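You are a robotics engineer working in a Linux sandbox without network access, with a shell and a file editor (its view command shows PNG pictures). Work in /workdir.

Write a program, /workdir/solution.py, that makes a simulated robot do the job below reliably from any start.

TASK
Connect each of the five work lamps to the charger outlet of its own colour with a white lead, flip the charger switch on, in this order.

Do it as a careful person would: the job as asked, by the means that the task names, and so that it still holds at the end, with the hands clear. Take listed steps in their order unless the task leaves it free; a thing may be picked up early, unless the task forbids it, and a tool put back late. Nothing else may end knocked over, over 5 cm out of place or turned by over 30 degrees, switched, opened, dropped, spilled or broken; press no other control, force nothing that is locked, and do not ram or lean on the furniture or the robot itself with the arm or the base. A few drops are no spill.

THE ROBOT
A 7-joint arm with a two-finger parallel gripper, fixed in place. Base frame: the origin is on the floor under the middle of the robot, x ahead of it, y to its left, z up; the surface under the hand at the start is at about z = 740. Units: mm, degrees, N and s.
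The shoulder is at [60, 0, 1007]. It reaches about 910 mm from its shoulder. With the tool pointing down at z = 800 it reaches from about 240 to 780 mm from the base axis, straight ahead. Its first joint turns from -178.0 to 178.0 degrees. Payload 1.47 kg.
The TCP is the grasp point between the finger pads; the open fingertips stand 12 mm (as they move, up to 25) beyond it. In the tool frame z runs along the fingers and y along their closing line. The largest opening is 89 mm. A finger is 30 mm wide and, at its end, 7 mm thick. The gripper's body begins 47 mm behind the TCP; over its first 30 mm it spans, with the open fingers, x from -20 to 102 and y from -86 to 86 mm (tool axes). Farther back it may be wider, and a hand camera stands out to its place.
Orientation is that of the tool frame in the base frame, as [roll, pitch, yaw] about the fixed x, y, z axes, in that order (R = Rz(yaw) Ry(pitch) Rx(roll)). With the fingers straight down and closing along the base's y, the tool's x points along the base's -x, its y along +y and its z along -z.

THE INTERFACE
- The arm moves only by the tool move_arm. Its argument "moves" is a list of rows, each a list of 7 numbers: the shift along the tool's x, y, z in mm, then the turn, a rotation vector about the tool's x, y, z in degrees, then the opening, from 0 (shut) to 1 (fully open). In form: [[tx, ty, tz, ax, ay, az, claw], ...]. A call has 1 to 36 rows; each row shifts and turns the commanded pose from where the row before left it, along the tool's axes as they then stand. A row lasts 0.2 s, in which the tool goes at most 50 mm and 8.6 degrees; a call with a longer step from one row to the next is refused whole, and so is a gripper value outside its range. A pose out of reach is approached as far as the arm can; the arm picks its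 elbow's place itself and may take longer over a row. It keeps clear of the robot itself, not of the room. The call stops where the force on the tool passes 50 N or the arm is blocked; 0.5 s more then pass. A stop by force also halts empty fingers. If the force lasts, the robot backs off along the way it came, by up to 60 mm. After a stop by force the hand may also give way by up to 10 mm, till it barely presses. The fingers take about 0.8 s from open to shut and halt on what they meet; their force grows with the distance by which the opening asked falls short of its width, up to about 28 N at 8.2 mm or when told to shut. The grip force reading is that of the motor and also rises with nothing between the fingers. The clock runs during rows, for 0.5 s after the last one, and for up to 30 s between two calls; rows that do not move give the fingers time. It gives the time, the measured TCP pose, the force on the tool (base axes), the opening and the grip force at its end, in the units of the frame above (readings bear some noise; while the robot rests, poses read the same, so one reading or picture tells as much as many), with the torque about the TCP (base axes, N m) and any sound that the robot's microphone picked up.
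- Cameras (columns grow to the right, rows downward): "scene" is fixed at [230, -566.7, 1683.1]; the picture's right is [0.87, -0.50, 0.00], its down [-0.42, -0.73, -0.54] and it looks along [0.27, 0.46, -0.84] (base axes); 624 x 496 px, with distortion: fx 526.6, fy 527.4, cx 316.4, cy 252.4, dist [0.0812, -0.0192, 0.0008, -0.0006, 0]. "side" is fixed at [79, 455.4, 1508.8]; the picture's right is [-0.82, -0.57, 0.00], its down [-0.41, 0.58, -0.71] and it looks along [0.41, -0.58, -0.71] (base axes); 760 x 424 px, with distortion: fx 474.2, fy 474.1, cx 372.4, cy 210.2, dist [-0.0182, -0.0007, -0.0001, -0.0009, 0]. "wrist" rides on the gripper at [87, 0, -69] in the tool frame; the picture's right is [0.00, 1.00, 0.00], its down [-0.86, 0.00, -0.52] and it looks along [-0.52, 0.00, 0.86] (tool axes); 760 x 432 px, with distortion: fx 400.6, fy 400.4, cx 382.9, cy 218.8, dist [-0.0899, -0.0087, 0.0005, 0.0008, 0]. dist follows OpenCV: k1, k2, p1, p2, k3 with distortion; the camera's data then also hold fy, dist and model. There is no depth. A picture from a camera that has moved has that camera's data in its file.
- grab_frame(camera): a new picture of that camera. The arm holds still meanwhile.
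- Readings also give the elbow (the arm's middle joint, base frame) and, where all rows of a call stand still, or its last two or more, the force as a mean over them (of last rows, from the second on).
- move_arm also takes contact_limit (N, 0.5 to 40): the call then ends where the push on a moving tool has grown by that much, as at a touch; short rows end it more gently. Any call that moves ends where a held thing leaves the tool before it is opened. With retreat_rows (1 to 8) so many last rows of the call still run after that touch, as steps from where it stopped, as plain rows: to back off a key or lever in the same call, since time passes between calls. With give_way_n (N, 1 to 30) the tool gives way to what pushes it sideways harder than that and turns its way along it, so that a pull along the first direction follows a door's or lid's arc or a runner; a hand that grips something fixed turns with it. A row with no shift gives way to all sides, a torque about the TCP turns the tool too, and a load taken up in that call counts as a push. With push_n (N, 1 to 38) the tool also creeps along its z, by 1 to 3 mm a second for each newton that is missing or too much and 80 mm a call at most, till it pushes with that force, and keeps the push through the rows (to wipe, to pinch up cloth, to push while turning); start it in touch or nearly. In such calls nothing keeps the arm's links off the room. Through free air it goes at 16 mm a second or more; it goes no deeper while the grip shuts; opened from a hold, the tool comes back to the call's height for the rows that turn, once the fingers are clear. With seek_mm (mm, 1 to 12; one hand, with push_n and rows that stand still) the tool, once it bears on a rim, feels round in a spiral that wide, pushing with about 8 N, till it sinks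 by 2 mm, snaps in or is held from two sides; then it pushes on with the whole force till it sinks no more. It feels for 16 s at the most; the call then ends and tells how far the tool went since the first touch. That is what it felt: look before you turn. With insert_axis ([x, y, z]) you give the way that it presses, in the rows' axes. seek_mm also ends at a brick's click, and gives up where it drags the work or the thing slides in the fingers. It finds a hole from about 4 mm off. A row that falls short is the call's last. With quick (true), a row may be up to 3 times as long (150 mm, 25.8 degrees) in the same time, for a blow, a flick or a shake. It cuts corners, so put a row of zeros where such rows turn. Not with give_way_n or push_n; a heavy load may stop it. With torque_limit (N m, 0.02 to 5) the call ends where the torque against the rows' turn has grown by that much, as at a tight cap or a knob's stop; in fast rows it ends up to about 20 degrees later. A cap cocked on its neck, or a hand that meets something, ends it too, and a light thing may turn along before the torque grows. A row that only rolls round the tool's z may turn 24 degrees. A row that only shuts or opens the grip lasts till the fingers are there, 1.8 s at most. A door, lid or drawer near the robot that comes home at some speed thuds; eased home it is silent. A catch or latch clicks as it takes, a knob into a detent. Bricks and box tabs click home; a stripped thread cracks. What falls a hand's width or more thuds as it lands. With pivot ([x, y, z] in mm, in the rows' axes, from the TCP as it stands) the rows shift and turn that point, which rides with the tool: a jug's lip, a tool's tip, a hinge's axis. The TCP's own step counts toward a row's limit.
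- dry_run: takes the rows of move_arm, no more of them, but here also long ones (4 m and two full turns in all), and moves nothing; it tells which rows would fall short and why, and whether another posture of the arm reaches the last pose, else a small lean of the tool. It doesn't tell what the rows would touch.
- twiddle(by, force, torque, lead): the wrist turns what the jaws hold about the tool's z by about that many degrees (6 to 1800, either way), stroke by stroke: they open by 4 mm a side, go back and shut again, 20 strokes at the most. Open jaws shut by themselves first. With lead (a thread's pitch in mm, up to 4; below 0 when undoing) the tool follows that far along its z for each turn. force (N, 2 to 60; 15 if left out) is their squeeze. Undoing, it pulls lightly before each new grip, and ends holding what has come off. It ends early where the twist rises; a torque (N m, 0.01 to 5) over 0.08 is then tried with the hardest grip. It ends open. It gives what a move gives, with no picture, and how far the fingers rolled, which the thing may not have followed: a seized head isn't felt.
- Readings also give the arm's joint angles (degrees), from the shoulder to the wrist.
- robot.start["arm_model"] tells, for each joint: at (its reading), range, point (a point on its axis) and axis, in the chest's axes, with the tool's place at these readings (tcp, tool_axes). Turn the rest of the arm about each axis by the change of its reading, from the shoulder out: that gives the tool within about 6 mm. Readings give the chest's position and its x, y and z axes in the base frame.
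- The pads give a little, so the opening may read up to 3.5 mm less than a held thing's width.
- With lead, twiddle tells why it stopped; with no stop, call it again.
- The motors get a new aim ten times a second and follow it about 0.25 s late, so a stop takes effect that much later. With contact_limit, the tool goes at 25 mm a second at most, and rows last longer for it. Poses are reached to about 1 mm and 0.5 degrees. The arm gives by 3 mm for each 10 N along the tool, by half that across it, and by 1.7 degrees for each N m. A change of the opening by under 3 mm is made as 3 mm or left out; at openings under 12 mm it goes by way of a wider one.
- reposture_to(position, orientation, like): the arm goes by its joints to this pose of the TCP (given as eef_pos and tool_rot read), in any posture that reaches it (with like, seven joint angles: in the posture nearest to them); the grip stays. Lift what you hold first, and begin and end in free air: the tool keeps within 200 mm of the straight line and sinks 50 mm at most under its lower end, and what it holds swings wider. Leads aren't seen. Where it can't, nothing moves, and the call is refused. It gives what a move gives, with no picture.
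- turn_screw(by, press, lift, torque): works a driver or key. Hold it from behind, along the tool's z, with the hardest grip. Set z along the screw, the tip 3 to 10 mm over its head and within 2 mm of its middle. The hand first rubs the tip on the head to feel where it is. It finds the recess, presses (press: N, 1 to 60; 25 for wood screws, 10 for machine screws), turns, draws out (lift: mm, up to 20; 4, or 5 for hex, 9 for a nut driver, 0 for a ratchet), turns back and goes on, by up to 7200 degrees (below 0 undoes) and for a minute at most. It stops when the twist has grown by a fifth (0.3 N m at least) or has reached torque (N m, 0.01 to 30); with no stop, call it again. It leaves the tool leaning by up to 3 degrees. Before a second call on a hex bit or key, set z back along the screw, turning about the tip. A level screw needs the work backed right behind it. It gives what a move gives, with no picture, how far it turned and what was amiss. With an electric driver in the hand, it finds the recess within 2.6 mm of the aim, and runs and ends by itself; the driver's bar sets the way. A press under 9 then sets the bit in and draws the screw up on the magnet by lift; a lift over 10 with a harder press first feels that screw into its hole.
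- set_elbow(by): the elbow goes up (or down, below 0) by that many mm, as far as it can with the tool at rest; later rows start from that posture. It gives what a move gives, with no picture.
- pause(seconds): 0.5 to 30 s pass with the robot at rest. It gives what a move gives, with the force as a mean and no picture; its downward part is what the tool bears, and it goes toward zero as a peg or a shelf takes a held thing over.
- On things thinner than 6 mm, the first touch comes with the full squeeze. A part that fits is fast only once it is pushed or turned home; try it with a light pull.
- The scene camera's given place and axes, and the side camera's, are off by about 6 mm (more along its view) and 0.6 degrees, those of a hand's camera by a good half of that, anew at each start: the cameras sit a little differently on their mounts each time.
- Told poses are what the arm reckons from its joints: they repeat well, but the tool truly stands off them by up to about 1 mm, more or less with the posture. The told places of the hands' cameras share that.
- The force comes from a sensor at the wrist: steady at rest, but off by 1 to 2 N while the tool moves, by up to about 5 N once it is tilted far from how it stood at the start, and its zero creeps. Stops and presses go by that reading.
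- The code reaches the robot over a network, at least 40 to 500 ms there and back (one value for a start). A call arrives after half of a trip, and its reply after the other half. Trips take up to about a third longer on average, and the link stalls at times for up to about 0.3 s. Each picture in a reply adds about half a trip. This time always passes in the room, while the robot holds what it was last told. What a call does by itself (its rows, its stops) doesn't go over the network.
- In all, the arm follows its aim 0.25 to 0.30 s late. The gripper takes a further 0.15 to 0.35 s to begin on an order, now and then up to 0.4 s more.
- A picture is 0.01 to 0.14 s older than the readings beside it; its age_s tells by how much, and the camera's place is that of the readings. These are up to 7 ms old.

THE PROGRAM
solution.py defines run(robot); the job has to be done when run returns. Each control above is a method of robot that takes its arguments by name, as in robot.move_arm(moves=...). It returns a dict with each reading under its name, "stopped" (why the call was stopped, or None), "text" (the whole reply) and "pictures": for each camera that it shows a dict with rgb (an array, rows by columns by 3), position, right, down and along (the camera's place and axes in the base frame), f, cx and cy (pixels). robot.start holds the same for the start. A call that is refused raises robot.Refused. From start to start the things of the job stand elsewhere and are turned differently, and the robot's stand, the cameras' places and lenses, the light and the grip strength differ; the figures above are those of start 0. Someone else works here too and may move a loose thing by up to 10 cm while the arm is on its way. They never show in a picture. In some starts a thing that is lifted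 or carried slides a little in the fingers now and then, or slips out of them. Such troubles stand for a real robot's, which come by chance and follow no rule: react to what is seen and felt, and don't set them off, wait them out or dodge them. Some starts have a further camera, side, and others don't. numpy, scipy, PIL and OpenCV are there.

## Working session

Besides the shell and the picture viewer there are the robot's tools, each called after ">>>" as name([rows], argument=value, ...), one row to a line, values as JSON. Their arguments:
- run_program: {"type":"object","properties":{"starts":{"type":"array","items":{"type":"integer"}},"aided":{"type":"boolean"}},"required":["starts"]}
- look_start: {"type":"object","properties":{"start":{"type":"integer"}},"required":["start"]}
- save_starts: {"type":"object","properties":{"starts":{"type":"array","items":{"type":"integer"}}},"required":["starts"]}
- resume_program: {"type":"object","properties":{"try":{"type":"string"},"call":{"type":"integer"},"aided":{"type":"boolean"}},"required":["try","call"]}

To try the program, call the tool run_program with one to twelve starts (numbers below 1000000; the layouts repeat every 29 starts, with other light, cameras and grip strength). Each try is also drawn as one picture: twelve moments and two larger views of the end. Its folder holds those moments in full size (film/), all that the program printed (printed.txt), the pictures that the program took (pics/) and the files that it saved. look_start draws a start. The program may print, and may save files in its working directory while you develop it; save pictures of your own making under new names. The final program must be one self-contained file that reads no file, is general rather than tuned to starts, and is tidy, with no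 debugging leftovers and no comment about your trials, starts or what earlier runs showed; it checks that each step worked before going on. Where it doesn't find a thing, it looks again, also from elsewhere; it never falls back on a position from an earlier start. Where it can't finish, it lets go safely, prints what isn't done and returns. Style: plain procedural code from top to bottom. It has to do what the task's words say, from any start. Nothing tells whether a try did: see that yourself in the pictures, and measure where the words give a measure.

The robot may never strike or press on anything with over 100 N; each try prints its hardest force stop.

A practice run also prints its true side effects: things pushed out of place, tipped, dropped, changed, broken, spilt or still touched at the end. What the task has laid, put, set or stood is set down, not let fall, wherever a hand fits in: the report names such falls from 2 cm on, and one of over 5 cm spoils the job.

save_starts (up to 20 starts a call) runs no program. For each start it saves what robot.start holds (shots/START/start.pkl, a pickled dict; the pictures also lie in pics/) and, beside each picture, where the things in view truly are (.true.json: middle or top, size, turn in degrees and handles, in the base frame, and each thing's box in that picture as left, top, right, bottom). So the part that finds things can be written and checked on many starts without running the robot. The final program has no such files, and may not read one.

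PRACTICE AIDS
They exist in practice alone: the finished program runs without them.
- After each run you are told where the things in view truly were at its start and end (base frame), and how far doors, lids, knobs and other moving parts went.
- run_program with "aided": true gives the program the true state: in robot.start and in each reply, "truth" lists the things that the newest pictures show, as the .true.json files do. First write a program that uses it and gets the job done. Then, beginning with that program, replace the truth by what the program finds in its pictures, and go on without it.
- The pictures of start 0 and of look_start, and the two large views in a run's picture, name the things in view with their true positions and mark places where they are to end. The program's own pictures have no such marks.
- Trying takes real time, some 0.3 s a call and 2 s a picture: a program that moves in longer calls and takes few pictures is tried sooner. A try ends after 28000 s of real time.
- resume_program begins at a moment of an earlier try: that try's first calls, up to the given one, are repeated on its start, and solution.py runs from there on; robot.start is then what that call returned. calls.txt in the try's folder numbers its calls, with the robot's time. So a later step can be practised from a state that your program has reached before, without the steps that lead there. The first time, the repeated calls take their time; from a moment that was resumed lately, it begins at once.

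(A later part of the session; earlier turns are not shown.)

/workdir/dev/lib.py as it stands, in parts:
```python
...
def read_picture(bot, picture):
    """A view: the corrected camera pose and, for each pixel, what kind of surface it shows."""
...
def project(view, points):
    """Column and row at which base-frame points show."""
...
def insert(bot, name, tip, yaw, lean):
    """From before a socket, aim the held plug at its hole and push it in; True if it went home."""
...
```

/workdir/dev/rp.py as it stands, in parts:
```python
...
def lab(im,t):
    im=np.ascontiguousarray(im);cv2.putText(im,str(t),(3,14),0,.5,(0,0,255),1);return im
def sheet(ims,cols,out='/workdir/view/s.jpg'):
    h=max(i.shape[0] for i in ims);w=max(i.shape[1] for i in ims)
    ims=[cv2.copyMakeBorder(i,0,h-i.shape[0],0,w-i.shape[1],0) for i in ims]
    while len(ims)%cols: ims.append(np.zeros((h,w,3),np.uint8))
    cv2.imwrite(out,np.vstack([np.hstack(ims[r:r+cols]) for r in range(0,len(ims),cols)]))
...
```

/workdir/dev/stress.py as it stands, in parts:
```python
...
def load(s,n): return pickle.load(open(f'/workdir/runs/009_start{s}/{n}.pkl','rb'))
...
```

>>> run_program(starts=[135110,849256,145412,386620,524449,36124,496360,897252,657953,696410,789079,331644], aided=false)

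```text
start 135110: the program ran to its end; ended at 649 s after 353 calls; force stops 0; side effects: none; picture: runs/038_start135110/film.png
truly, at the start (base frame, mm): charging lead middle [393.0, 117.0, 742.0]; charging plug middle [363.0, -8.0, 746.0], turned -109.0 degrees; charging plug middle [407.0, -11.0, 746.0], turned -81.0 degrees; charging lead middle [597.0, 256.0, 742.0]; charging plug middle [566.0, 132.0, 746.0], turned -109.0 degrees; charging plug middle [610.0, 128.0, 746.0], turned -81.0 degrees; charging lead middle [547.0, -143.0, 742.0]; charging plug middle [577.0, -18.0, 746.0], turned -105.0 degrees; charging plug middle [617.0, -35.0, 746.0], turned -123.0 degrees; charging lead middle [419.0, -365.0, 742.0]; charging plug middle [440.0, -238.0, 746.0], turned -101.0 degrees; charging plug middle [482.0, -252.0, 746.0], turned -119.0 degrees; charging lead middle [635.0, -372.0, 742.0]; charging plug middle [601.0, -255.0, 746.0], turned -87.0 degrees; charging plug middle [642.0, -240.0, 746.0], turned 94.0 degrees; charger switch middle [739.0, -176.0, 818.0], slid to 0.0 (shut 0.0, open 14.0)
truly, at the end (base frame, mm): charging lead middle [543.0, 63.0, 757.0]; charging plug middle [662.0, -27.0, 776.0], turned -76.0 degrees; charging plug middle [662.0, 150.0, 776.0], turned 98.0 degrees; charging lead middle [564.0, 77.0, 758.0]; charging plug middle [662.0, -71.0, 776.0], turned 145.0 degrees; charging plug middle [659.0, 229.0, 776.0], turned 179.0 degrees; charging lead middle [550.0, -44.0, 755.0]; charging plug middle [662.0, 70.0, 776.0], turned 48.0 degrees; charging plug middle [662.0, -159.0, 776.0], turned 7.0 degrees; charging lead middle [544.0, -209.0, 758.0]; charging plug middle [662.0, -115.0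, 776.0], turned 94.0 degrees; charging plug middle [663.0, -300.0, 776.0], turned 127.0 degrees; charging lead middle [545.0, -290.0, 755.0]; charging plug middle [662.0, -203.0, 776.0], turned -29.0 degrees; charging plug middle [663.0, -379.0, 776.0], turned -174.0 degrees; charger switch middle [739.0, -190.0, 818.0], slid to 14.0 (shut 0.0, open 14.0)
truly, parts that move: charger switch slides from 0 (shut) to 14 (open) mm: 0 at the start, 0 to 14 on the way, 14 at the end
Done: all five lamps are connected and the charger is on.

start 849256: the program ran to its end; ended at 620 s after 331 calls; force stops 0; side effects: none; picture: runs/038_start849256/film.png
truly, at the start (base frame, mm): charging lead middle [355.0, 144.0, 742.0]; charging plug middle [395.0, 22.0, 746.0], turned -77.0 degrees; charging plug middle [434.0, 42.0, 746.0], turned -49.0 degrees; charging lead middle [559.0, 207.0, 742.0]; charging plug middle [524.0, 83.0, 746.0], turned -111.0 degrees; charging plug middle [567.0, 79.0, 746.0], turned -83.0 degrees; charging lead middle [551.0, -182.0, 742.0]; charging plug middle [534.0, -82.0, 746.0], turned -162.0 degrees; charging plug middle [571.0, -58.0, 746.0], turned 167.0 degrees; charging lead middle [366.0, -385.0, 742.0]; charging plug middle [398.0, -260.0, 746.0], turned -105.0 degrees; charging plug middle [438.0, -278.0, 746.0], turned -124.0 degrees; charging lead middle [558.0, -413.0, 742.0]; charging plug middle [528.0, -288.0, 746.0], turned 94.0 degrees; charging plug middle [572.0, -285.0, 746.0], turned -110.0 degrees; charger switch middle [739.0, -176.0, 818.0], slid to 0.0 (shut 0.0, open 14.0)
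truly, at the end (base frame, mm): charging lead middle [542.0, 62.0, 756.0]; charging plug middle [662.0, -27.0, 776.0], turned 144.0 degrees; charging plug middle [659.0, 150.0, 776.0], turned 178.0 degrees; charging lead middle [567.0, 79.0, 757.0]; charging plug middle [662.0, -71.0, 776.0], turned 172.0 degrees; charging plug middle [663.0, 231.0, 776.0], turned -177.0 degrees; charging lead middle [555.0, -61.0, 753.0]; charging plug middle [662.0, 70.0, 776.0], turned -156.0 degrees; charging plug middle [662.0, -159.0, 776.0], turned -47.0 degrees; charging lead middle [542.0, -293.0, 756.0]; charging plug middle [662.0, -203.0, 776.0], turned 21.0 degrees; charging plug middle [660.0, -380.0, 776.0], turned 0.0 degrees; charging lead middle [543.0, -212.0, 755.0]; charging plug middle [662.0, -115.0, 776.0], turned -16.0 degrees; charging plug middle [660.0, -299.0, 776.0], turned 5.0 degrees; charger switch middle [739.0, -190.0, 818.0], slid to 14.0 (shut 0.0, open 14.0)
truly, parts that move: charger switch slides from 0 (shut) to 14 (open) mm: 0 at the start, 0 to 14 on the way, 14 at the end
Done: all five lamps are connected and the charger is on.

start 145412: the program ran to its end; ended at 764 s after 416 calls; force stops 0; side effects: none; picture: runs/038_start145412/film.png
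truly, at the start (base frame, mm): charging lead middle [445.0, 105.0, 742.0]; charging plug middle [425.0, -22.0, 746.0], turned -104.0 degrees; charging plug middle [469.0, -21.0, 746.0], turned -77.0 degrees; charging lead middle [615.0, 130.0, 742.0]; charging plug middle [604.0, 9.0, 746.0], turned -55.0 degrees; charging plug middle [647.0, 3.0, 746.0], turned 92.0 degrees; charging lead middle [541.0, -226.0, 744.0]; charging plug middle [490.0, -114.0, 746.0], turned -152.0 degrees; charging plug middle [529.0, -94.0, 746.0], turned -148.0 degrees; charging lead middle [444.0, -452.0, 742.0]; charging plug middle [402.0, -330.0, 746.0], turned -66.0 degrees; charging plug middle [445.0, -323.0, 746.0], turned -98.0 degrees; charging lead middle [537.0, -335.0, 742.0]; charging plug middle [600.0, -223.0, 746.0], turned 48.0 degrees; charging plug middle [634.0, -251.0, 746.0], turned -146.0 degrees; charger switch middle [739.0, -226.0, 818.0], slid to 0.0 (shut 0.0, open 14.0)
truly, at the end (base frame, mm): charging lead middle [543.0, 14.0, 756.0]; charging plug middle [662.0, -77.0, 776.0], turned 171.0 degrees; charging plug middle [662.0, 100.0, 776.0], turned -142.0 degrees; charging lead middle [565.0, 27.0, 757.0]; charging plug middle [662.0, -121.0, 776.0], turned -124.0 degrees; charging plug middle [662.0, 180.0, 776.0], turned 132.0 degrees; charging lead middle [551.0, -88.0, 755.0]; charging plug middle [662.0, 20.0, 776.0], turned -2.0 degrees; charging plug middle [662.0, -209.0, 776.0], turned 19.0 degrees; charging lead middle [543.0, -345.0, 756.0]; charging plug middle [662.0, -253.0, 776.0], turned 19.0 degrees; charging plug middle [662.0, -431.0, 776.0], turned -87.0 degrees; charging lead middle [547.0, -272.0, 755.0]; charging plug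 middle [662.0, -165.0, 776.0], turned 9.0 degrees; charging plug middle [662.0, -350.0, 776.0], turned 148.0 degrees; charger switch middle [739.0, -240.0, 818.0], slid to 14.0 (shut 0.0, open 14.0)
truly, parts that move: charger switch slides from 0 (shut) to 14 (open) mm: 0 at the start, 0 to 14 on the way, 14 at the end
Done: all five lamps are connected and the charger is on.

start 386620: the program ran to its end; ended at 889 s after 395 calls; force stops 0; side effects: none; picture: runs/038_start386620/film.png
truly, at the start (base frame, mm): charging lead middle [407.0, 259.0, 742.0]; charging plug middle [445.0, 136.0, 746.0], turned -78.0 degrees; charging plug middle [484.0, 156.0, 746.0], turned -50.0 degrees; charging lead middle [661.0, 198.0, 742.0]; charging plug middle [636.0, 72.0, 746.0], turned -106.0 degrees; charging plug middle [680.0, 71.0, 746.0], turned -79.0 degrees; charging lead middle [598.0, -12.0, 742.0]; charging plug middle [550.0, 107.0, 746.0], turned -69.0 degrees; charging plug middle [593.0, 116.0, 746.0], turned -88.0 degrees; charging lead middle [528.0, -246.0, 742.0]; charging plug middle [441.0, -151.0, 746.0], turned -49.0 degrees; charging plug middle [478.0, -127.0, 746.0], turned -67.0 degrees; charging lead middle [605.0, -373.0, 742.0]; charging plug middle [632.0, -247.0, 746.0], turned -103.0 degrees; charging plug middle [673.0, -263.0, 746.0], turned -122.0 degrees; charger switch middle [789.0, -76.0, 818.0], slid to 0.0 (shut 0.0, open 14.0)
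truly, at the end (base frame, mm): charging lead middle [592.0, 163.0, 756.0]; charging plug middle [709.0, 73.0, 776.0], turned -83.0 degrees; charging plug middle [712.0, 251.0, 776.0], turned 122.0 degrees; charging lead middle [697.0, 199.0, 791.0]; charging plug middle [711.0, 30.0, 776.0], turned -114.0 degrees; charging plug middle [694.0, 329.0, 776.0], turned -88.0 degrees; charging lead middle [609.0, 83.0, 756.0]; charging plug middle [712.0, 170.0, 776.0], turned 12.0 degrees; charging plug middle [712.0, -58.0, 776.0], turned 87.0 degrees; charging lead middle [594.0, -110.0, 757.0]; charging plug middle [712.0, -15.0, 776.0], turned 10.0 degrees; charging plug middle [712.0, -201.0, 776.0], turned 47.0 degrees; charging lead middle [593.0, -196.0, 757.0]; charging plug middle [712.0, -103.0, 776.0], turned -151.0 degrees; charging plug middle [713.0, -280.0, 776.0], turned 30.0 degrees; charger switch middle [789.0, -90.0, 818.0], slid to 14.0 (shut 0.0, open 14.0)
truly, parts that move: charger switch slides from 0 (shut) to 14 (open) mm: 0 at the start, 0 to 14 on the way, 14 at the end
Done: all five lamps are connected and the charger is on.

start 524449: the program ran to its end; ended at 830 s after 406 calls; force stops 0; side effects: none; picture: runs/038_start524449/film.png
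truly, at the start (base frame, mm): charging lead middle [438.0, 55.0, 743.0]; charging plug middle [360.0, -45.0, 746.0], turned -34.0 degrees; charging plug middle [398.0, -69.0, 746.0], turned -12.0 degrees; charging lead middle [483.0, 129.0, 743.0]; charging plug middle [471.0, 2.0, 747.0], turned -86.0 degrees; charging plug middle [515.0, 5.0, 746.0], turned -72.0 degrees; charging lead middle [608.0, -162.0, 742.0]; charging plug middle [592.0, -42.0, 746.0], turned -110.0 degrees; charging plug middle [635.0, -33.0, 746.0], turned 85.0 degrees; charging lead middle [489.0, -328.0, 742.0]; charging plug middle [403.0, -232.0, 746.0], turned -49.0 degrees; charging plug middle [440.0, -209.0, 746.0], turned -68.0 degrees; charging lead middle [623.0, -495.0, 742.0]; charging plug middle [573.0, -376.0, 746.0], turned -69.0 degrees; charging plug middle [616.0, -366.0, 746.0], turned -87.0 degrees; charger switch middle [739.0, -226.0, 818.0], slid to 0.0 (shut 0.0, open 14.0)
truly, at the end (base frame, mm): charging lead middle [571.0, 36.0, 770.0]; charging plug middle [662.0, -77.0, 776.0], turned -9.0 degrees; charging plug middle [663.0, 100.0, 776.0], turned 81.0 degrees; charging lead middle [566.0, 33.0, 758.0]; charging plug middle [662.0, -121.0, 776.0], turned -88.0 degrees; charging plug middle [662.0, 181.0, 776.0], turned -158.0 degrees; charging lead middle [551.0, -99.0, 759.0]; charging plug middle [662.0, -209.0, 776.0], turned 73.0 degrees; charging plug middle [663.0, 20.0, 776.0], turned -99.0 degrees; charging lead middle [545.0, -255.0, 755.0]; charging plug middle [662.0, -165.0, 776.0], turned 49.0 degrees; charging plug middle [663.0, -350.0, 776.0], turned 65.0 degrees; charging lead middle [614.0, -384.0, 761.0]; charging plug middle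 [662.0, -253.0, 776.0], turned 88.0 degrees; charging plug middle [661.0, -430.0, 776.0], turned -98.0 degrees; charger switch middle [739.0, -240.0, 818.0], slid to 14.0 (shut 0.0, open 14.0)
truly, parts that move: charger switch slides from 0 (shut) to 14 (open) mm: 0 at the start, 0 to 14 on the way, 14 at the end
Done: all five lamps are connected and the charger is on.

start 36124: the program ran to its end; ended at 986 s after 525 calls; force stops 0; side effects: none; picture: runs/038_start36124/film.png
truly, at the start (base frame, mm): charging lead middle [414.0, 114.0, 742.0]; charging plug middle [416.0, -15.0, 746.0], turned -94.0 degrees; charging plug middle [460.0, -7.0, 746.0], turned -66.0 degrees; charging lead middle [629.0, 203.0, 742.0]; charging plug middle [588.0, 89.0, 746.0], turned -30.0 degrees; charging plug middle [628.0, 71.0, 746.0], turned 78.0 degrees; charging lead middle [535.0, -221.0, 742.0]; charging plug middle [543.0, -130.0, 746.0], turned -177.0 degrees; charging plug middle [583.0, -111.0, 746.0], turned -160.0 degrees; charging lead middle [470.0, -440.0, 742.0]; charging plug middle [462.0, -312.0, 746.0], turned -76.0 degrees; charging plug middle [506.0, -317.0, 746.0], turned 84.0 degrees; charging lead middle [661.0, -453.0, 742.0]; charging plug middle [591.0, -345.0, 746.0], turned -58.0 degrees; charging plug middle [631.0, -327.0, 746.0], turned -77.0 degrees; charger switch middle [739.0, -176.0, 818.0], slid to 0.0 (shut 0.0, open 14.0)
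truly, at the end (base frame, mm): charging lead middle [544.0, 62.0, 756.0]; charging plug middle [662.0, -27.0, 776.0], turned -173.0 degrees; charging plug middle [662.0, 151.0, 776.0], turned 1.0 degrees; charging lead middle [566.0, 78.0, 754.0]; charging plug middle [662.0, -71.0, 776.0], turned -179.0 degrees; charging plug middle [662.0, 230.0, 777.0], turned 2.0 degrees; charging lead middle [579.0, -45.0, 760.0]; charging plug middle [662.0, -159.0, 776.0], turned -48.0 degrees; charging plug middle [660.0, 70.0, 776.0], turned 44.0 degrees; charging lead middle [543.0, -291.0, 760.0]; charging plug middle [662.0, -203.0, 776.0], turned -76.0 degrees; charging plug middle [663.0, -380.0, 776.0], turned 177.0 degrees; charging lead middle [534.0, -237.0, 757.0]; charging plug middle [661.0, -116.0, 776.0], turned -67.0 degrees; charging plug middle [627.0, -304.0, 776.0], turned 165.0 degrees; charger switch middle [739.0, -190.0, 818.0], slid to 14.0 (shut 0.0, open 14.0)
truly, parts that move: charger switch slides from 0 (shut) to 14 (open) mm: 0 at the start, 0 to 14 on the way, 14 at the end
Done: all five lamps are connected and the charger is on.

start 496360: the program ran to its end; ended at 1094 s after 527 calls; force stops 0; side effects: none; picture: runs/038_start496360/film.png
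truly, at the start (base frame, mm): charging lead middle [551.0, 44.0, 743.0]; charging plug middle [596.0, -66.0, 746.0], turned -75.0 degrees; charging plug middle [638.0, -54.0, 746.0], turned 127.0 degrees; charging lead middle [637.0, 256.0, 742.0]; charging plug middle [587.0, 147.0, 746.0], turned 19.0 degrees; charging plug middle [625.0, 125.0, 746.0], turned 74.0 degrees; charging lead middle [563.0, -88.0, 742.0]; charging plug middle [491.0, 19.0, 746.0], turned -50.0 degrees; charging plug middle [532.0, 37.0, 746.0], turned 119.0 degrees; charging lead middle [439.0, -402.0, 742.0]; charging plug middle [451.0, -273.0, 746.0], turned -97.0 degrees; charging plug middle [493.0, -285.0, 746.0], turned -115.0 degrees; charging lead middle [624.0, -386.0, 742.0]; charging plug middle [564.0, -280.0, 746.0], turned -85.0 degrees; charging plug middle [600.0, -256.0, 746.0], turned 107.0 degrees; charger switch middle [739.0, -176.0, 818.0], slid to 0.0 (shut 0.0, open 14.0)
truly, at the end (base frame, mm): charging lead middle [568.0, 78.0, 760.0]; charging plug middle [662.0, -71.0, 776.0], turned 166.0 degrees; charging plug middle [662.0, 230.0, 776.0], turned 0.0 degrees; charging lead middle [545.0, 50.0, 754.0]; charging plug middle [662.0, -27.0, 776.0], turned -178.0 degrees; charging plug middle [662.0, 150.0, 776.0], turned -167.0 degrees; charging lead middle [553.0, -30.0, 758.0]; charging plug middle [662.0, -159.0, 776.0], turned 177.0 degrees; charging plug middle [662.0, 70.0, 776.0], turned 4.0 degrees; charging lead middle [545.0, -293.0, 756.0]; charging plug middle [662.0, -203.0, 776.0], turned 173.0 degrees; charging plug middle [663.0, -380.0, 776.0], turned -35.0 degrees; charging lead middle [544.0, -203.0, 756.0]; charging plug middle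 [662.0, -115.0, 776.0], turned 93.0 degrees; charging plug middle [663.0, -300.0, 776.0], turned 35.0 degrees; charger switch middle [739.0, -190.0, 818.0], slid to 14.0 (shut 0.0, open 14.0)
truly, parts that move: charger switch slides from 0 (shut) to 14 (open) mm: 0 at the start, 0 to 14 on the way, 14 at the end
Done: all five lamps are connected and the charger is on.

start 897252: the program ran to its end; ended at 702 s after 352 calls; force stops 0; side effects: none; picture: runs/038_start897252/film.png
truly, at the start (base frame, mm): charging lead middle [407.0, 259.0, 742.0]; charging plug middle [445.0, 136.0, 746.0], turned -78.0 degrees; charging plug middle [484.0, 156.0, 746.0], turned -50.0 degrees; charging lead middle [661.0, 198.0, 742.0]; charging plug middle [636.0, 72.0, 746.0], turned -106.0 degrees; charging plug middle [680.0, 71.0, 746.0], turned -79.0 degrees; charging lead middle [598.0, -12.0, 742.0]; charging plug middle [550.0, 107.0, 746.0], turned -69.0 degrees; charging plug middle [593.0, 116.0, 746.0], turned -88.0 degrees; charging lead middle [528.0, -246.0, 742.0]; charging plug middle [441.0, -151.0, 746.0], turned -49.0 degrees; charging plug middle [478.0, -127.0, 746.0], turned -67.0 degrees; charging lead middle [605.0, -373.0, 742.0]; charging plug middle [632.0, -247.0, 746.0], turned -103.0 degrees; charging plug middle [673.0, -263.0, 746.0], turned -122.0 degrees; charger switch middle [789.0, -76.0, 818.0], slid to 0.0 (shut 0.0, open 14.0)
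truly, at the end (base frame, mm): charging lead middle [593.0, 163.0, 757.0]; charging plug middle [712.0, 73.0, 776.0], turned -169.0 degrees; charging plug middle [712.0, 250.0, 776.0], turned 155.0 degrees; charging lead middle [655.0, 203.0, 761.0]; charging plug middle [712.0, 29.0, 776.0], turned -155.0 degrees; charging plug middle [712.0, 329.0, 777.0], turned -90.0 degrees; charging lead middle [604.0, 63.0, 753.0]; charging plug middle [712.0, 170.0, 776.0], turned 62.0 degrees; charging plug middle [712.0, -58.0, 776.0], turned 6.0 degrees; charging lead middle [594.0, -110.0, 756.0]; charging plug middle [712.0, -15.0, 776.0], turned 1.0 degrees; charging plug middle [712.0, -199.0, 776.0], turned -16.0 degrees; charging lead middle [592.0, -195.0, 756.0]; charging plug middle [712.0, -103.0, 776.0], turned -12.0 degrees; charging plug middle [710.0, -280.0, 776.0], turned 1.0 degrees; charger switch middle [789.0, -90.0, 818.0], slid to 14.0 (shut 0.0, open 14.0)
truly, parts that move: charger switch slides from 0 (shut) to 14 (open) mm: 0 at the start, 0 to 14 on the way, 14 at the end
Done: all five lamps are connected and the charger is on.

start 657953: the program ran to its end; ended at 792 s after 414 calls; force stops 0; side effects: none; picture: runs/038_start657953/film.png
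truly, at the start (base frame, mm): charging lead middle [443.0, 188.0, 742.0]; charging plug middle [423.0, 61.0, 746.0], turned -104.0 degrees; charging plug middle [467.0, 62.0, 746.0], turned -76.0 degrees; charging lead middle [607.0, 197.0, 742.0]; charging plug middle [538.0, 96.0, 746.0], turned -71.0 degrees; charging plug middle [573.0, 69.0, 746.0], turned 63.0 degrees; charging lead middle [460.0, -87.0, 742.0]; charging plug middle [507.0, 33.0, 746.0], turned -112.0 degrees; charging plug middle [545.0, 10.0, 746.0], turned -131.0 degrees; charging lead middle [519.0, -310.0, 742.0]; charging plug middle [579.0, -196.0, 746.0], turned -111.0 degrees; charging plug middle [614.0, -223.0, 746.0], turned -151.0 degrees; charging lead middle [624.0, -418.0, 742.0]; charging plug middle [572.0, -308.0, 746.0], turned 120.0 degrees; charging plug middle [610.0, -287.0, 746.0], turned 109.0 degrees; charger switch middle [739.0, -176.0, 818.0], slid to 0.0 (shut 0.0, open 14.0)
truly, at the end (base frame, mm): charging lead middle [543.0, 63.0, 757.0]; charging plug middle [662.0, -27.0, 776.0], turned 16.0 degrees; charging plug middle [662.0, 150.0, 776.0], turned 19.0 degrees; charging lead middle [598.0, 98.0, 759.0]; charging plug middle [662.0, -71.0, 777.0], turned 35.0 degrees; charging plug middle [662.0, 231.0, 776.0], turned -165.0 degrees; charging lead middle [551.0, -46.0, 755.0]; charging plug middle [662.0, 70.0, 776.0], turned 123.0 degrees; charging plug middle [662.0, -159.0, 776.0], turned 129.0 degrees; charging lead middle [542.0, -292.0, 757.0]; charging plug middle [662.0, -203.0, 776.0], turned 170.0 degrees; charging plug middle [660.0, -379.0, 776.0], turned 116.0 degrees; charging lead middle [620.0, -270.0, 770.0]; charging plug middle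 [662.0, -115.0, 776.0], turned -87.0 degrees; charging plug middle [660.0, -302.0, 776.0], turned 66.0 degrees; charger switch middle [739.0, -190.0, 818.0], slid to 14.0 (shut 0.0, open 14.0)
truly, parts that move: charger switch slides from 0 (shut) to 14 (open) mm: 0 at the start, 0 to 14 on the way, 14 at the end
Done: all five lamps are connected and the charger is on.

start 696410: the program ran to its end; ended at 874 s after 396 calls; force stops 0; side effects: none; picture: runs/038_start696410/film.png
truly, at the start (base frame, mm): charging lead middle [488.0, 291.0, 743.0]; charging plug middle [433.0, 170.0, 746.0], turned 158.0 degrees; charging plug middle [473.0, 168.0, 746.0], turned -142.0 degrees; charging lead middle [523.0, 287.0, 743.0]; charging plug middle [550.0, 161.0, 746.0], turned -3.0 degrees; charging plug middle [592.0, 177.0, 746.0], turned 24.0 degrees; charging lead middle [446.0, -107.0, 742.0]; charging plug middle [469.0, 20.0, 746.0], turned -101.0 degrees; charging plug middle [510.0, 5.0, 746.0], turned -120.0 degrees; charging lead middle [579.0, -245.0, 742.0]; charging plug middle [579.0, -142.0, 746.0], turned -172.0 degrees; charging plug middle [619.0, -124.0, 746.0], turned 156.0 degrees; charging lead middle [680.0, -368.0, 742.0]; charging plug middle [599.0, -267.0, 746.0], turned 120.0 degrees; charging plug middle [638.0, -246.0, 746.0], turned -70.0 degrees; charger switch middle [739.0, -76.0, 818.0], slid to 0.0 (shut 0.0, open 14.0)
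truly, at the end (base frame, mm): charging lead middle [544.0, 164.0, 756.0]; charging plug middle [662.0, 73.0, 776.0], turned 20.0 degrees; charging plug middle [662.0, 251.0, 776.0], turned 66.0 degrees; charging lead middle [565.0, 180.0, 757.0]; charging plug middle [662.0, 29.0, 776.0], turned -87.0 degrees; charging plug middle [662.0, 330.0, 776.0], turned 87.0 degrees; charging lead middle [550.0, 55.0, 756.0]; charging plug middle [662.0, 170.0, 776.0], turned -170.0 degrees; charging plug middle [662.0, -59.0, 776.0], turned 8.0 degrees; charging lead middle [553.0, -210.0, 769.0]; charging plug middle [663.0, -280.0, 776.0], turned -77.0 degrees; charging plug middle [662.0, -103.0, 776.0], turned -103.0 degrees; charging lead middle [607.0, -128.0, 755.0]; charging plug middle [662.0, -200.0, 776.0], turned 150.0 degrees; charging plug middle [661.0, -15.0, 777.0], turned 174.0 degrees; charger switch middle [739.0, -90.0, 818.0], slid to 14.0 (shut 0.0, open 14.0)
truly, parts that move: charger switch slides from 0 (shut) to 14 (open) mm: 0 at the start, 0 to 14 on the way, 14 at the end
Done: all five lamps are connected and the charger is on.

start 789079: the program ran to its end; ended at 933 s after 457 calls; force stops 0; side effects: none; picture: runs/038_start789079/film.png
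truly, at the start (base frame, mm): charging lead middle [418.0, 148.0, 742.0]; charging plug middle [392.0, 22.0, 746.0], turned -107.0 degrees; charging plug middle [435.0, 21.0, 746.0], turned -79.0 degrees; charging lead middle [615.0, 170.0, 742.0]; charging plug middle [603.0, 42.0, 746.0], turned -101.0 degrees; charging plug middle [647.0, 45.0, 746.0], turned -73.0 degrees; charging lead middle [575.0, -211.0, 742.0]; charging plug middle [587.0, -83.0, 746.0], turned -76.0 degrees; charging plug middle [630.0, -95.0, 746.0], turned 89.0 degrees; charging lead middle [578.0, -359.0, 743.0]; charging plug middle [566.0, -232.0, 746.0], turned -95.0 degrees; charging plug middle [610.0, -234.0, 746.0], turned 164.0 degrees; charging lead middle [502.0, -445.0, 743.0]; charging plug middle [532.0, -319.0, 746.0], turned 67.0 degrees; charging plug middle [572.0, -337.0, 746.0], turned -114.0 degrees; charger switch middle [739.0, -176.0, 818.0], slid to 0.0 (shut 0.0, open 14.0)
truly, at the end (base frame, mm): charging lead middle [564.0, 80.0, 760.0]; charging plug middle [662.0, -71.0, 776.0], turned -165.0 degrees; charging plug middle [662.0, 231.0, 776.0], turned -171.0 degrees; charging lead middle [546.0, 60.0, 754.0]; charging plug middle [662.0, -27.0, 776.0], turned -179.0 degrees; charging plug middle [662.0, 150.0, 776.0], turned 165.0 degrees; charging lead middle [578.0, -36.0, 758.0]; charging plug middle [662.0, 70.0, 776.0], turned -36.0 degrees; charging plug middle [661.0, -158.0, 776.0], turned 89.0 degrees; charging lead middle [544.0, -216.0, 755.0]; charging plug middle [662.0, -115.0, 776.0], turned 3.0 degrees; charging plug middle [659.0, -299.0, 776.0], turned 12.0 degrees; charging lead middle [544.0, -290.0, 757.0]; charging plug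 middle [662.0, -203.0, 776.0], turned 153.0 degrees; charging plug middle [662.0, -380.0, 776.0], turned 162.0 degrees; charger switch middle [739.0, -190.0, 818.0], slid to 14.0 (shut 0.0, open 14.0)
truly, parts that move: charger switch slides from 0 (shut) to 14 (open) mm: 0 at the start, 0 to 14 on the way, 14 at the end
Done: all five lamps are connected and the charger is on.

start 331644: the program ran to its end; ended at 902 s after 445 calls; force stops 0; side effects: none; picture: runs/038_start331644/film.png
truly, at the start (base frame, mm): charging lead middle [438.0, 249.0, 742.0]; charging plug middle [464.0, 123.0, 746.0], turned -84.0 degrees; charging plug middle [505.0, 139.0, 746.0], turned -56.0 degrees; charging lead middle [640.0, 249.0, 742.0]; charging plug middle [589.0, 141.0, 746.0], turned 12.0 degrees; charging plug middle [627.0, 118.0, 746.0], turned 74.0 degrees; charging lead middle [543.0, -87.0, 742.0]; charging plug middle [580.0, 36.0, 746.0], turned -108.0 degrees; charging plug middle [619.0, 16.0, 746.0], turned -127.0 degrees; charging lead middle [555.0, -328.0, 742.0]; charging plug middle [573.0, -232.0, 746.0], turned -163.0 degrees; charging plug middle [615.0, -217.0, 746.0], turned 57.0 degrees; charging lead middle [567.0, -473.0, 742.0]; charging plug middle [561.0, -344.0, 746.0], turned -172.0 degrees; charging plug middle [605.0, -350.0, 746.0], turned -107.0 degrees; charger switch middle [739.0, -176.0, 818.0], slid to 0.0 (shut 0.0, open 14.0)
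truly, at the end (base frame, mm): charging lead middle [564.0, 75.0, 759.0]; charging plug middle [662.0, -71.0, 776.0], turned 174.0 degrees; charging plug middle [662.0, 231.0, 776.0], turned 98.0 degrees; charging lead middle [599.0, 20.0, 770.0]; charging plug middle [662.0, -27.0, 776.0], turned 9.0 degrees; charging plug middle [662.0, 150.0, 776.0], turned 8.0 degrees; charging lead middle [551.0, -45.0, 754.0]; charging plug middle [662.0, 70.0, 776.0], turned 3.0 degrees; charging plug middle [662.0, -159.0, 776.0], turned 22.0 degrees; charging lead middle [549.0, -190.0, 755.0]; charging plug middle [662.0, -115.0, 776.0], turned 3.0 degrees; charging plug middle [662.0, -300.0, 777.0], turned 175.0 degrees; charging lead middle [544.0, -297.0, 756.0]; charging plug middle [662.0, -203.0, 776.0], turned -150.0 degrees; charging plug middle [663.0, -381.0, 776.0], turned 29.0 degrees; charger switch middle [739.0, -190.0, 818.0], slid to 14.0 (shut 0.0, open 14.0)
truly, parts that move: charger switch slides from 0 (shut) to 14 (open) mm: 0 at the start, 0 to 14 on the way, 14 at the end
Done: all five lamps are connected and the charger is on.
```

```bash
cd /workdir; head -c 1500 runs/038_start386620/calls.txt; echo; grep -c . runs/038_start386620/calls.txt; grep -n -i 'snap' runs/038_start386620/calls.txt | cut -c1-250; ls runs/038_start386620/pics | tail -24 | tr '\n' ' '
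```

```text
1 4.5 s reposture_to
2 5.0 s grab_frame
3 7.9 s move_arm
4 8.3 s grab_frame
5 11.1 s move_arm
6 11.5 s grab_frame
7 14.9 s reposture_to
8 15.4 s grab_frame
9 18.1 s move_arm
10 18.6 s grab_frame
11 21.5 s move_arm
12 21.9 s grab_frame
13 28.3 s reposture_to
14 28.8 s grab_frame
15 31.7 s move_arm
16 32.1 s grab_frame
17 35.1 s move_arm
18 35.5 s grab_frame
19 37.9 s move_arm
20 38.3 s grab_frame
21 41.2 s move_arm
22 41.7 s grab_frame
23 44.7 s move_arm
24 45.2 s grab_frame
25 51.9 s reposture_to
26 52.4 s grab_frame
27 55.1 s reposture_to
28 57.6 s move_arm
29 58.0 s grab_frame
30 58.9 s dry_run
31 60.9 s move_arm
32 64.0 s move_arm
33 65.8 s move_arm
34 77.2 s move_arm
35 79.1 s move_arm
36 79.6 s grab_frame
37 81.6 s move_arm
38 84.2 s move_arm
39 86.0 s move_arm
40 88.2 s move_arm
41 93.5 s reposture_to
42 96.0 s move_arm
43 96.4 s grab_frame
44 99.4 s move_arm
45 99.8 s grab_frame
46 102.8 s move_arm
47 103.2 s grab_frame
48 105.6 s move_arm
49 106.0 s grab_frame
50 109.0 s move_arm
51 109.4 s grab_frame
52 112.4 s move_arm
53 112.9 s grab_frame
54 119.1 s reposture_to
55 119.6 s grab_frame
56 122.1 s reposture_to
57 124.5 s move_arm
58 124.9 s grab_frame
59 125.8 s dry_run
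60 127.8 s move_arm
61 130.8 s move_arm
62 132.9 s move_arm
63 142.1 s move_arm
64 144.2 s move_arm
65 144.7 s grab_frame
66 146.7 s move_arm
67 149.2 s move_arm
68 151.3 s move_arm
69 153.5 s move_arm
70 157.1 s reposture_to
71 159.3 s move_arm
72 159.8 s grab_frame
73 162.6 s move_arm
74 163.1 s gra
395
402_wrist.json 402_wrist.png 404_wrist.json 404_wrist.png 406_wrist.json 406_wrist.png 409_wrist.json 409_wrist.png 417_wrist.json 417_wrist.png 424_wrist.json 424_wrist.png 426_wrist.json 426_wrist.png 428_wrist.json 428_wrist.png 430_wrist.json 430_wrist.png 432_wrist.json 432_wrist.png 434_wrist.json 434_wrist.png 445_wrist.json 445_wrist.png 
```

View /workdir/runs/038_start386620/film.png

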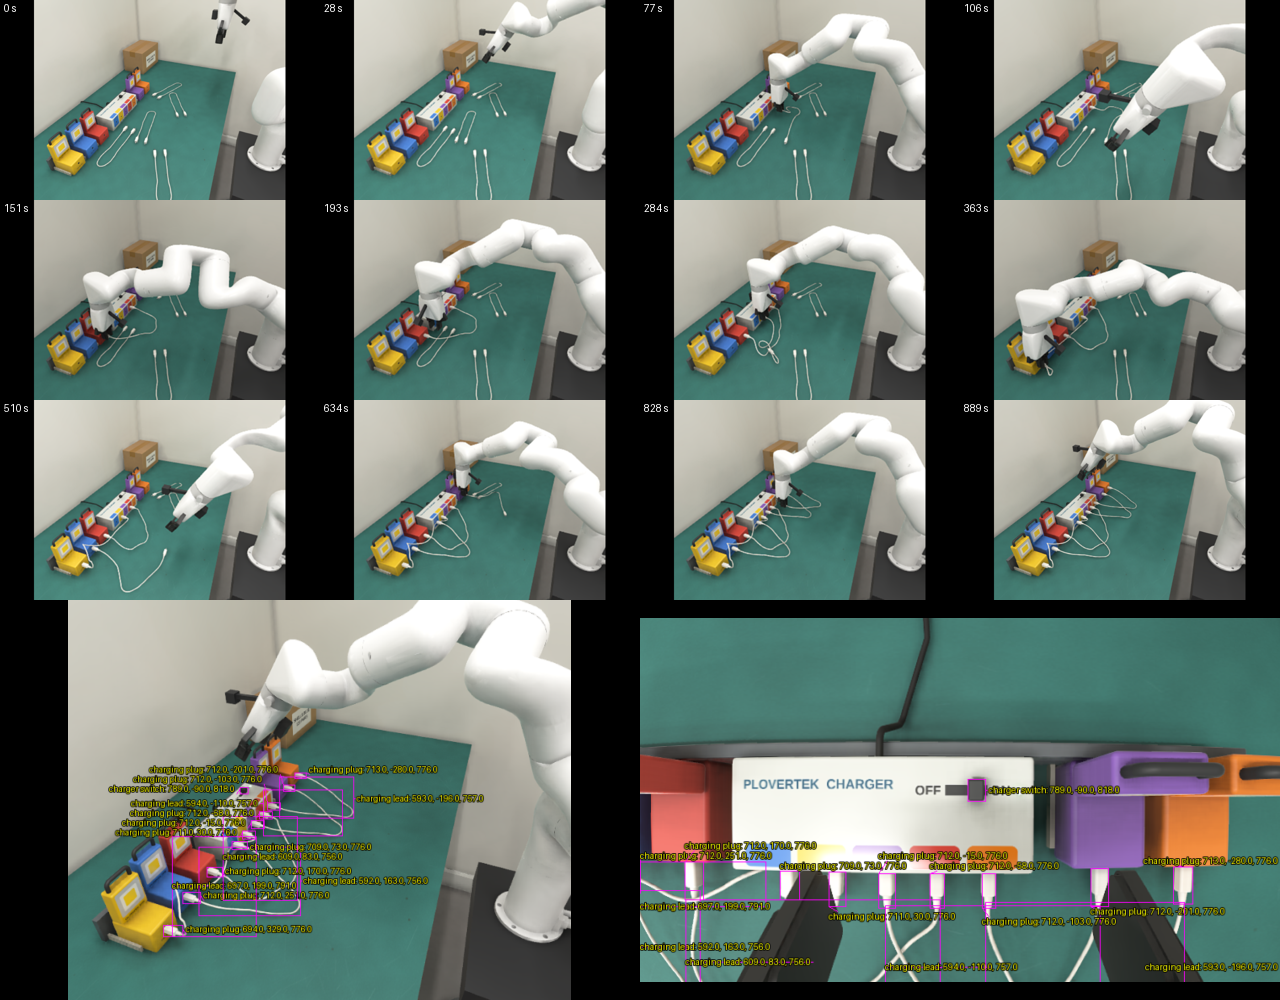

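```bash
cd /workdir; sed -n 200,300p runs/038_start386620/calls.txt | awk '{printf "%s:%s:%s ", $1,$2,substr($4,1,4)}'; echo; cat > /tmp/b.py <<'E'
import sys;sys.path.insert(0,'/workdir/dev')
from rp import *
r='/workdir/runs/038_start386620'
calls=[int(l.split()[0]) for l in open(r+'/calls.txt') if 'grab_frame' in l]
fs=sorted(glob.glob(f'{r}/pics/*_wrist.png'),key=lambda f:int(os.path.basename(f).split('_')[0]))
pf=dict(zip(calls,fs[len(fs)-len(calls):]))
bot=SimpleNamespace(camera_offset=np.zeros(3),camera_error=np.zeros(6))
ims=[]
for k,f in pf.items():
    j=json.load(open(f[:-3]+'json'));p={a:(np.array(v) if isinstance(v,list) else v) for a,v in j.items()}
    pos=p['position']
    if k>215 and abs(pos[1]-30)<80 and pos[0]>560 and pos[2]>900:
        p['rgb']=cv2.imread(f)[:,:,::-1].copy(); v=read_picture(bot,p)
        c,rw=project(v,np.array([715.,40,776]))
        c,rw=int(c),int(rw)
        if 90<c<670 and 40<rw<390:
            im=cv2.imread(f)[rw-40:rw+40,c-90:c+90]
            ims.append(lab(cv2.resize(im,None,fx=4,fy=4,interpolation=cv2.INTER_CUBIC),k)); print(k,pos)
sheet(ims[-8:],2)
E
python /tmp/b.py
```

```text
200:442.1:grab 201:446.7:repo 202:448.6:move 203:449.0:grab 204:449.9:dry_ 205:451.3:move 206:454.4:move 207:456.2:move 208:468.0:move 209:470.0:move 210:470.4:grab 211:472.4:move 212:474.9:move 213:476.8:move 214:479.1:move 215:484.5:repo 216:486.9:move 217:487.4:grab 218:490.3:move 219:490.8:grab 220:493.7:move 221:494.2:grab 222:496.5:move 223:496.9:grab 224:499.9:move 225:500.4:grab 226:503.3:move 227:503.8:grab 228:509.8:repo 229:510.3:grab 230:514.6:repo 231:516.4:move 232:516.9:grab 233:517.7:dry_ 234:519.8:move 235:522.8:move 236:524.8:move 237:537.6:move 238:539.6:move 239:540.1:grab 240:542.1:move 241:544.6:move 242:546.0:move 243:547.4:move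 244:548.8:move 245:551.1:move 246:552.5:move 247:554.5:move 248:557.2:move 249:559.4:move 250:560.8:move 251:562.9:move 252:566.0:move 253:567.8:move 254:570.0:move 255:575.6:repo 256:577.8:move 257:578.3:grab 258:581.2:move 259:581.7:grab 260:584.8:move 261:585.3:grab 262:587.6:move 263:588.0:grab 264:590.9:move 265:591.3:grab 266:594.2:move 267:594.7:grab 268:600.6:repo 269:601.1:grab 270:604.7:repo 271:607.0:move 272:607.5:grab 273:608.5:dry_ 274:610.0:move 275:613.0:move 276:615.0:move 277:626.5:move 278:628.5:move 279:628.9:grab 280:631.0:move 281:633.6:move 282:635.4:move 283:637.8:move 284:643.0:repo 285:645.4:move 286:645.8:grab 287:648.8:move 288:649.2:grab 289:652.2:move 290:652.7:grab 291:655.0:move 292:655.5:grab 293:658.4:move 294:658.8:grab 295:661.9:move 296:662.4:grab 297:667.6:repo 298:668.1:grab 299:671.6:repo 300:673.4:move 
219 [ 614.8   27.  1119.8]
259 [ 613.8   26.8 1120.2]
288 [ 614.1   27.6 1119.9]
317 [ 614.3   27.1 1119.7]
348 [ 614.3   27.3 1119.7]
377 [ 614.4   27.9 1119.9]
```

View /workdir/view/s.jpg

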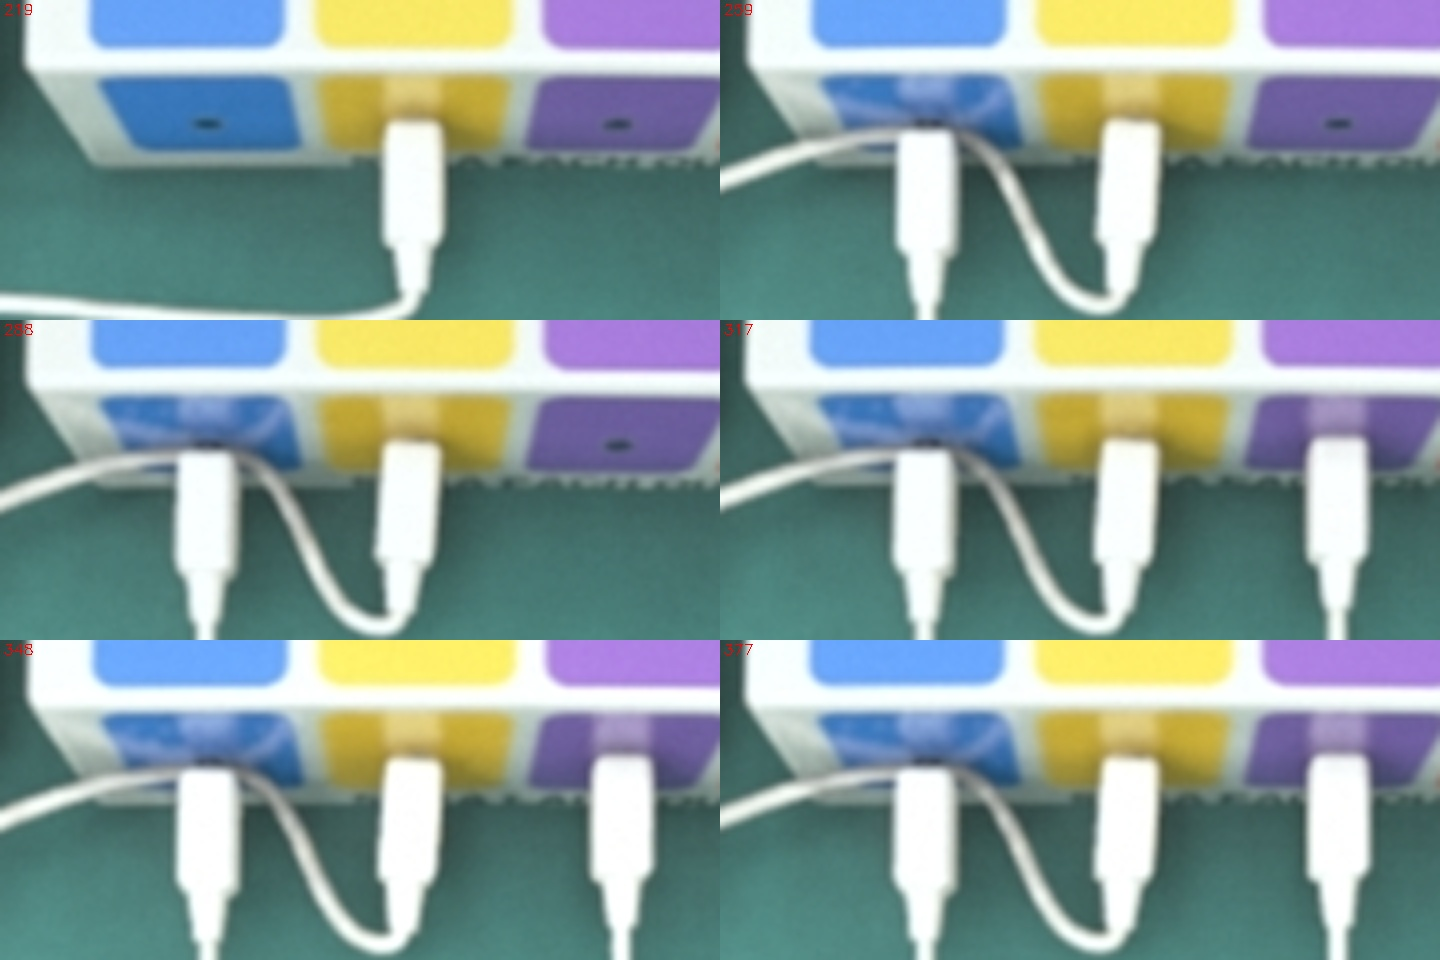

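```bash
cd /workdir; cat > /tmp/c.py <<'E'
import sys;sys.path.insert(0,'/workdir/dev')
from rp import *
r='/workdir/runs/038_start386620'
calls=[int(l.split()[0]) for l in open(r+'/calls.txt') if 'grab_frame' in l]
fs=sorted(glob.glob(f'{r}/pics/*_wrist.png'),key=lambda f:int(os.path.basename(f).split('_')[0]))
pf=dict(zip(calls,fs[len(fs)-len(calls):]))
print(list(pf))
sheet([lab(cv2.imread(pf[k]),k) for k in map(int,sys.argv[1:])],2)
E
python /tmp/c.py 217 219 239 257
```

```text
[2, 4, 6, 8, 10, 12, 14, 16, 18, 20, 22, 24, 26, 29, 36, 43, 45, 47, 49, 51, 53, 55, 58, 65, 72, 74, 76, 78, 80, 82, 84, 86, 98, 100, 102, 104, 106, 108, 110, 113, 120, 127, 129, 131, 133, 135, 137, 139, 142, 150, 170, 172, 174, 176, 178, 180, 182, 184, 186, 188, 190, 192, 194, 196, 198, 200, 203, 210, 217, 219, 221, 223, 225, 227, 229, 232, 239, 257, 259, 261, 263, 265, 267, 269, 272, 279, 286, 288, 290, 292, 294, 296, 298, 301, 308, 315, 317, 319, 321, 323, 325, 327, 330, 337, 346, 348, 350, 352, 354, 356, 358, 361, 368, 375, 377, 379, 381, 383, 385, 395]
```

View /workdir/view/s.jpg

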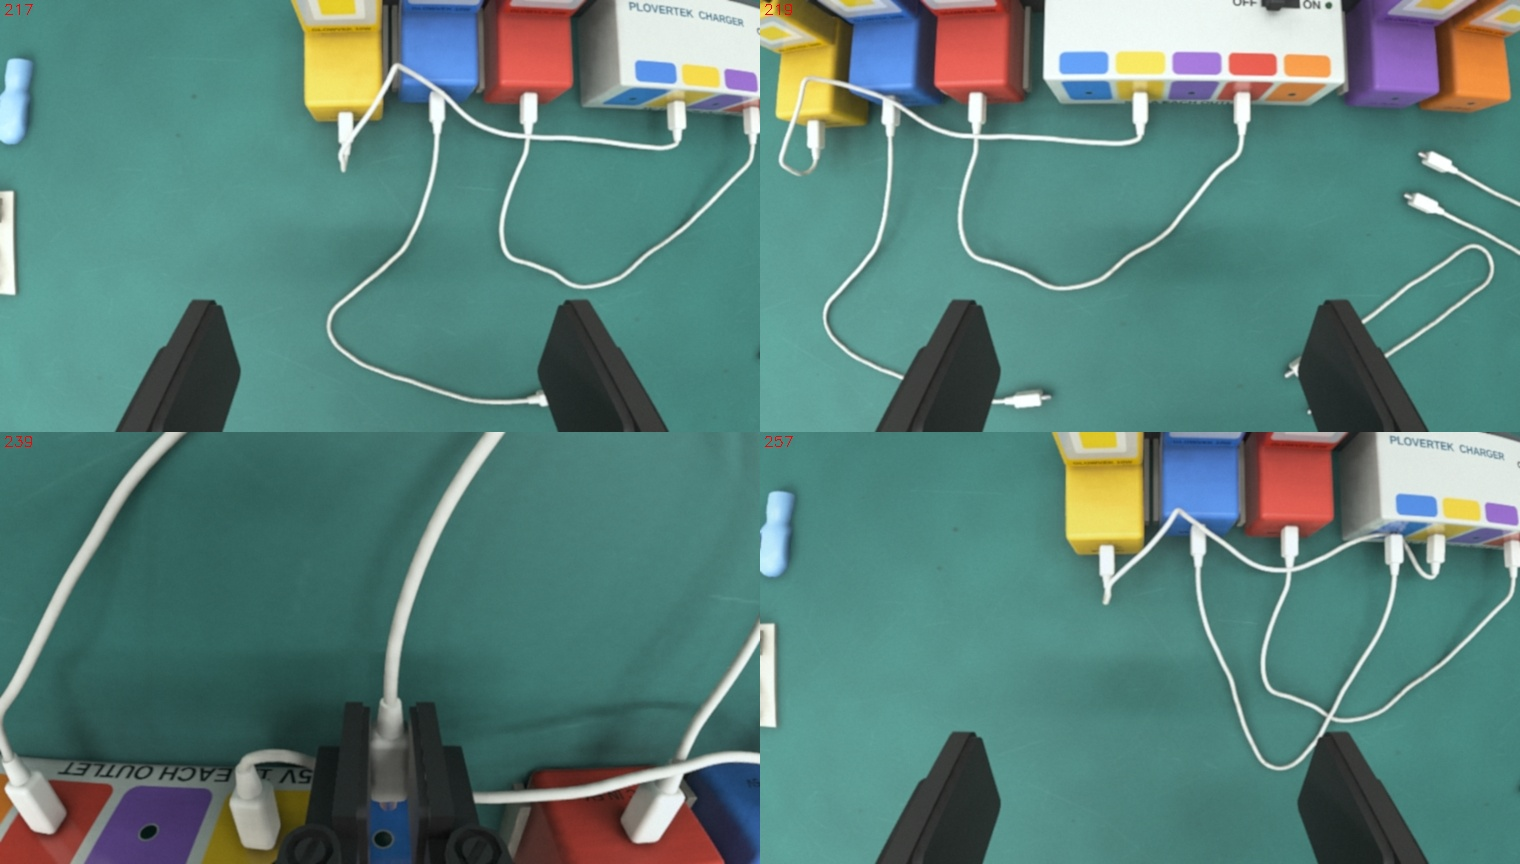

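```bash
cd /workdir; cat dev/x5.py dev/x7.py; sed -i "s#^r=.*#r='/workdir/runs/'+sys.argv.pop(1)#" /tmp/c.py; cp /tmp/c.py dev/pics.py; sed -n 380,480p runs/038_start36124/calls.txt | awk '{printf "%s:%s:%s ", $1,$2,substr($4,1,4)}'; echo
```

```text
def _resume(robot, run, n):
    import pickle
    bot = SimpleNamespace(**pickle.load(open('/workdir/runs/%s/bot_%03d.pkl' % (run, n), 'rb')))
    bot.robot, bot.reply, bot.plan, bot.snapped = robot, robot.start, None, False
    bot.failed_holds, bot.lamp_moves = [], 0
    bot.pushed = getattr(bot, 'pushed', set(bot.plugged))
    bot.aim = present_pose(bot); _B[0] = bot
    return bot

def _run(robot):
    bot = _resume(robot, '034_start315719', 371)
    connect_lamps(bot)
    print('plugged', len(bot.plugged))
    rise(bot)
380:719.4:move 381:719.4:grab 382:724.1:repo 383:724.1:grab 384:728.2:repo 385:730.1:move 386:730.2:grab 387:730.5:dry_ 388:731.5:move 389:734.2:move 390:735.8:move 391:751.3:move 392:752.9:move 393:752.9:grab 394:754.4:move 395:756.5:move 396:757.9:move 397:759.7:move 398:764.9:repo 399:767.0:move 400:767.1:grab 401:769.6:move 402:769.6:grab 403:772.0:move 404:772.1:grab 405:774.2:move 406:774.3:grab 407:776.6:move 408:776.7:grab 409:779.0:move 410:779.1:grab 411:782.7:repo 412:782.8:grab 413:786.3:repo 414:787.7:move 415:787.8:grab 416:788.1:dry_ 417:789.1:move 418:791.8:move 419:793.2:move 420:804.7:move 421:806.3:move 422:806.3:grab 423:807.8:move 424:810.0:move 425:811.4:move 426:813.2:move 427:818.2:repo 428:820.2:move 429:820.3:grab 430:822.7:move 431:822.7:grab 432:825.1:move 433:825.2:grab 434:827.5:move 435:827.5:grab 436:829.9:move 437:830.0:grab 438:832.3:move 439:832.3:grab 440:835.5:repo 441:835.6:grab 442:837.4:repo 443:838.8:move 444:840.4:move 445:843.0:move 446:844.4:move 447:849.2:move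 448:851.8:move 449:853.5:move 450:858.3:move 451:861.3:move 452:862.9:move 453:869.4:move 454:870.9:repo 455:872.3:move 456:872.4:grab 457:874.7:move 458:874.8:grab 459:877.1:move 460:877.2:grab 461:879.5:move 462:879.5:grab 463:881.9:move 464:882.0:grab 465:884.3:move 466:884.4:grab 467:888.1:repo 468:888.2:grab 469:890.5:move 470:890.5:grab 471:892.8:move 472:892.9:grab 473:897.8:repo 474:897.9:grab 475:900.2:move 476:900.3:grab 477:902.6:move 478:902.7:grab 479:904.5:move 480:904.5:grab 
```

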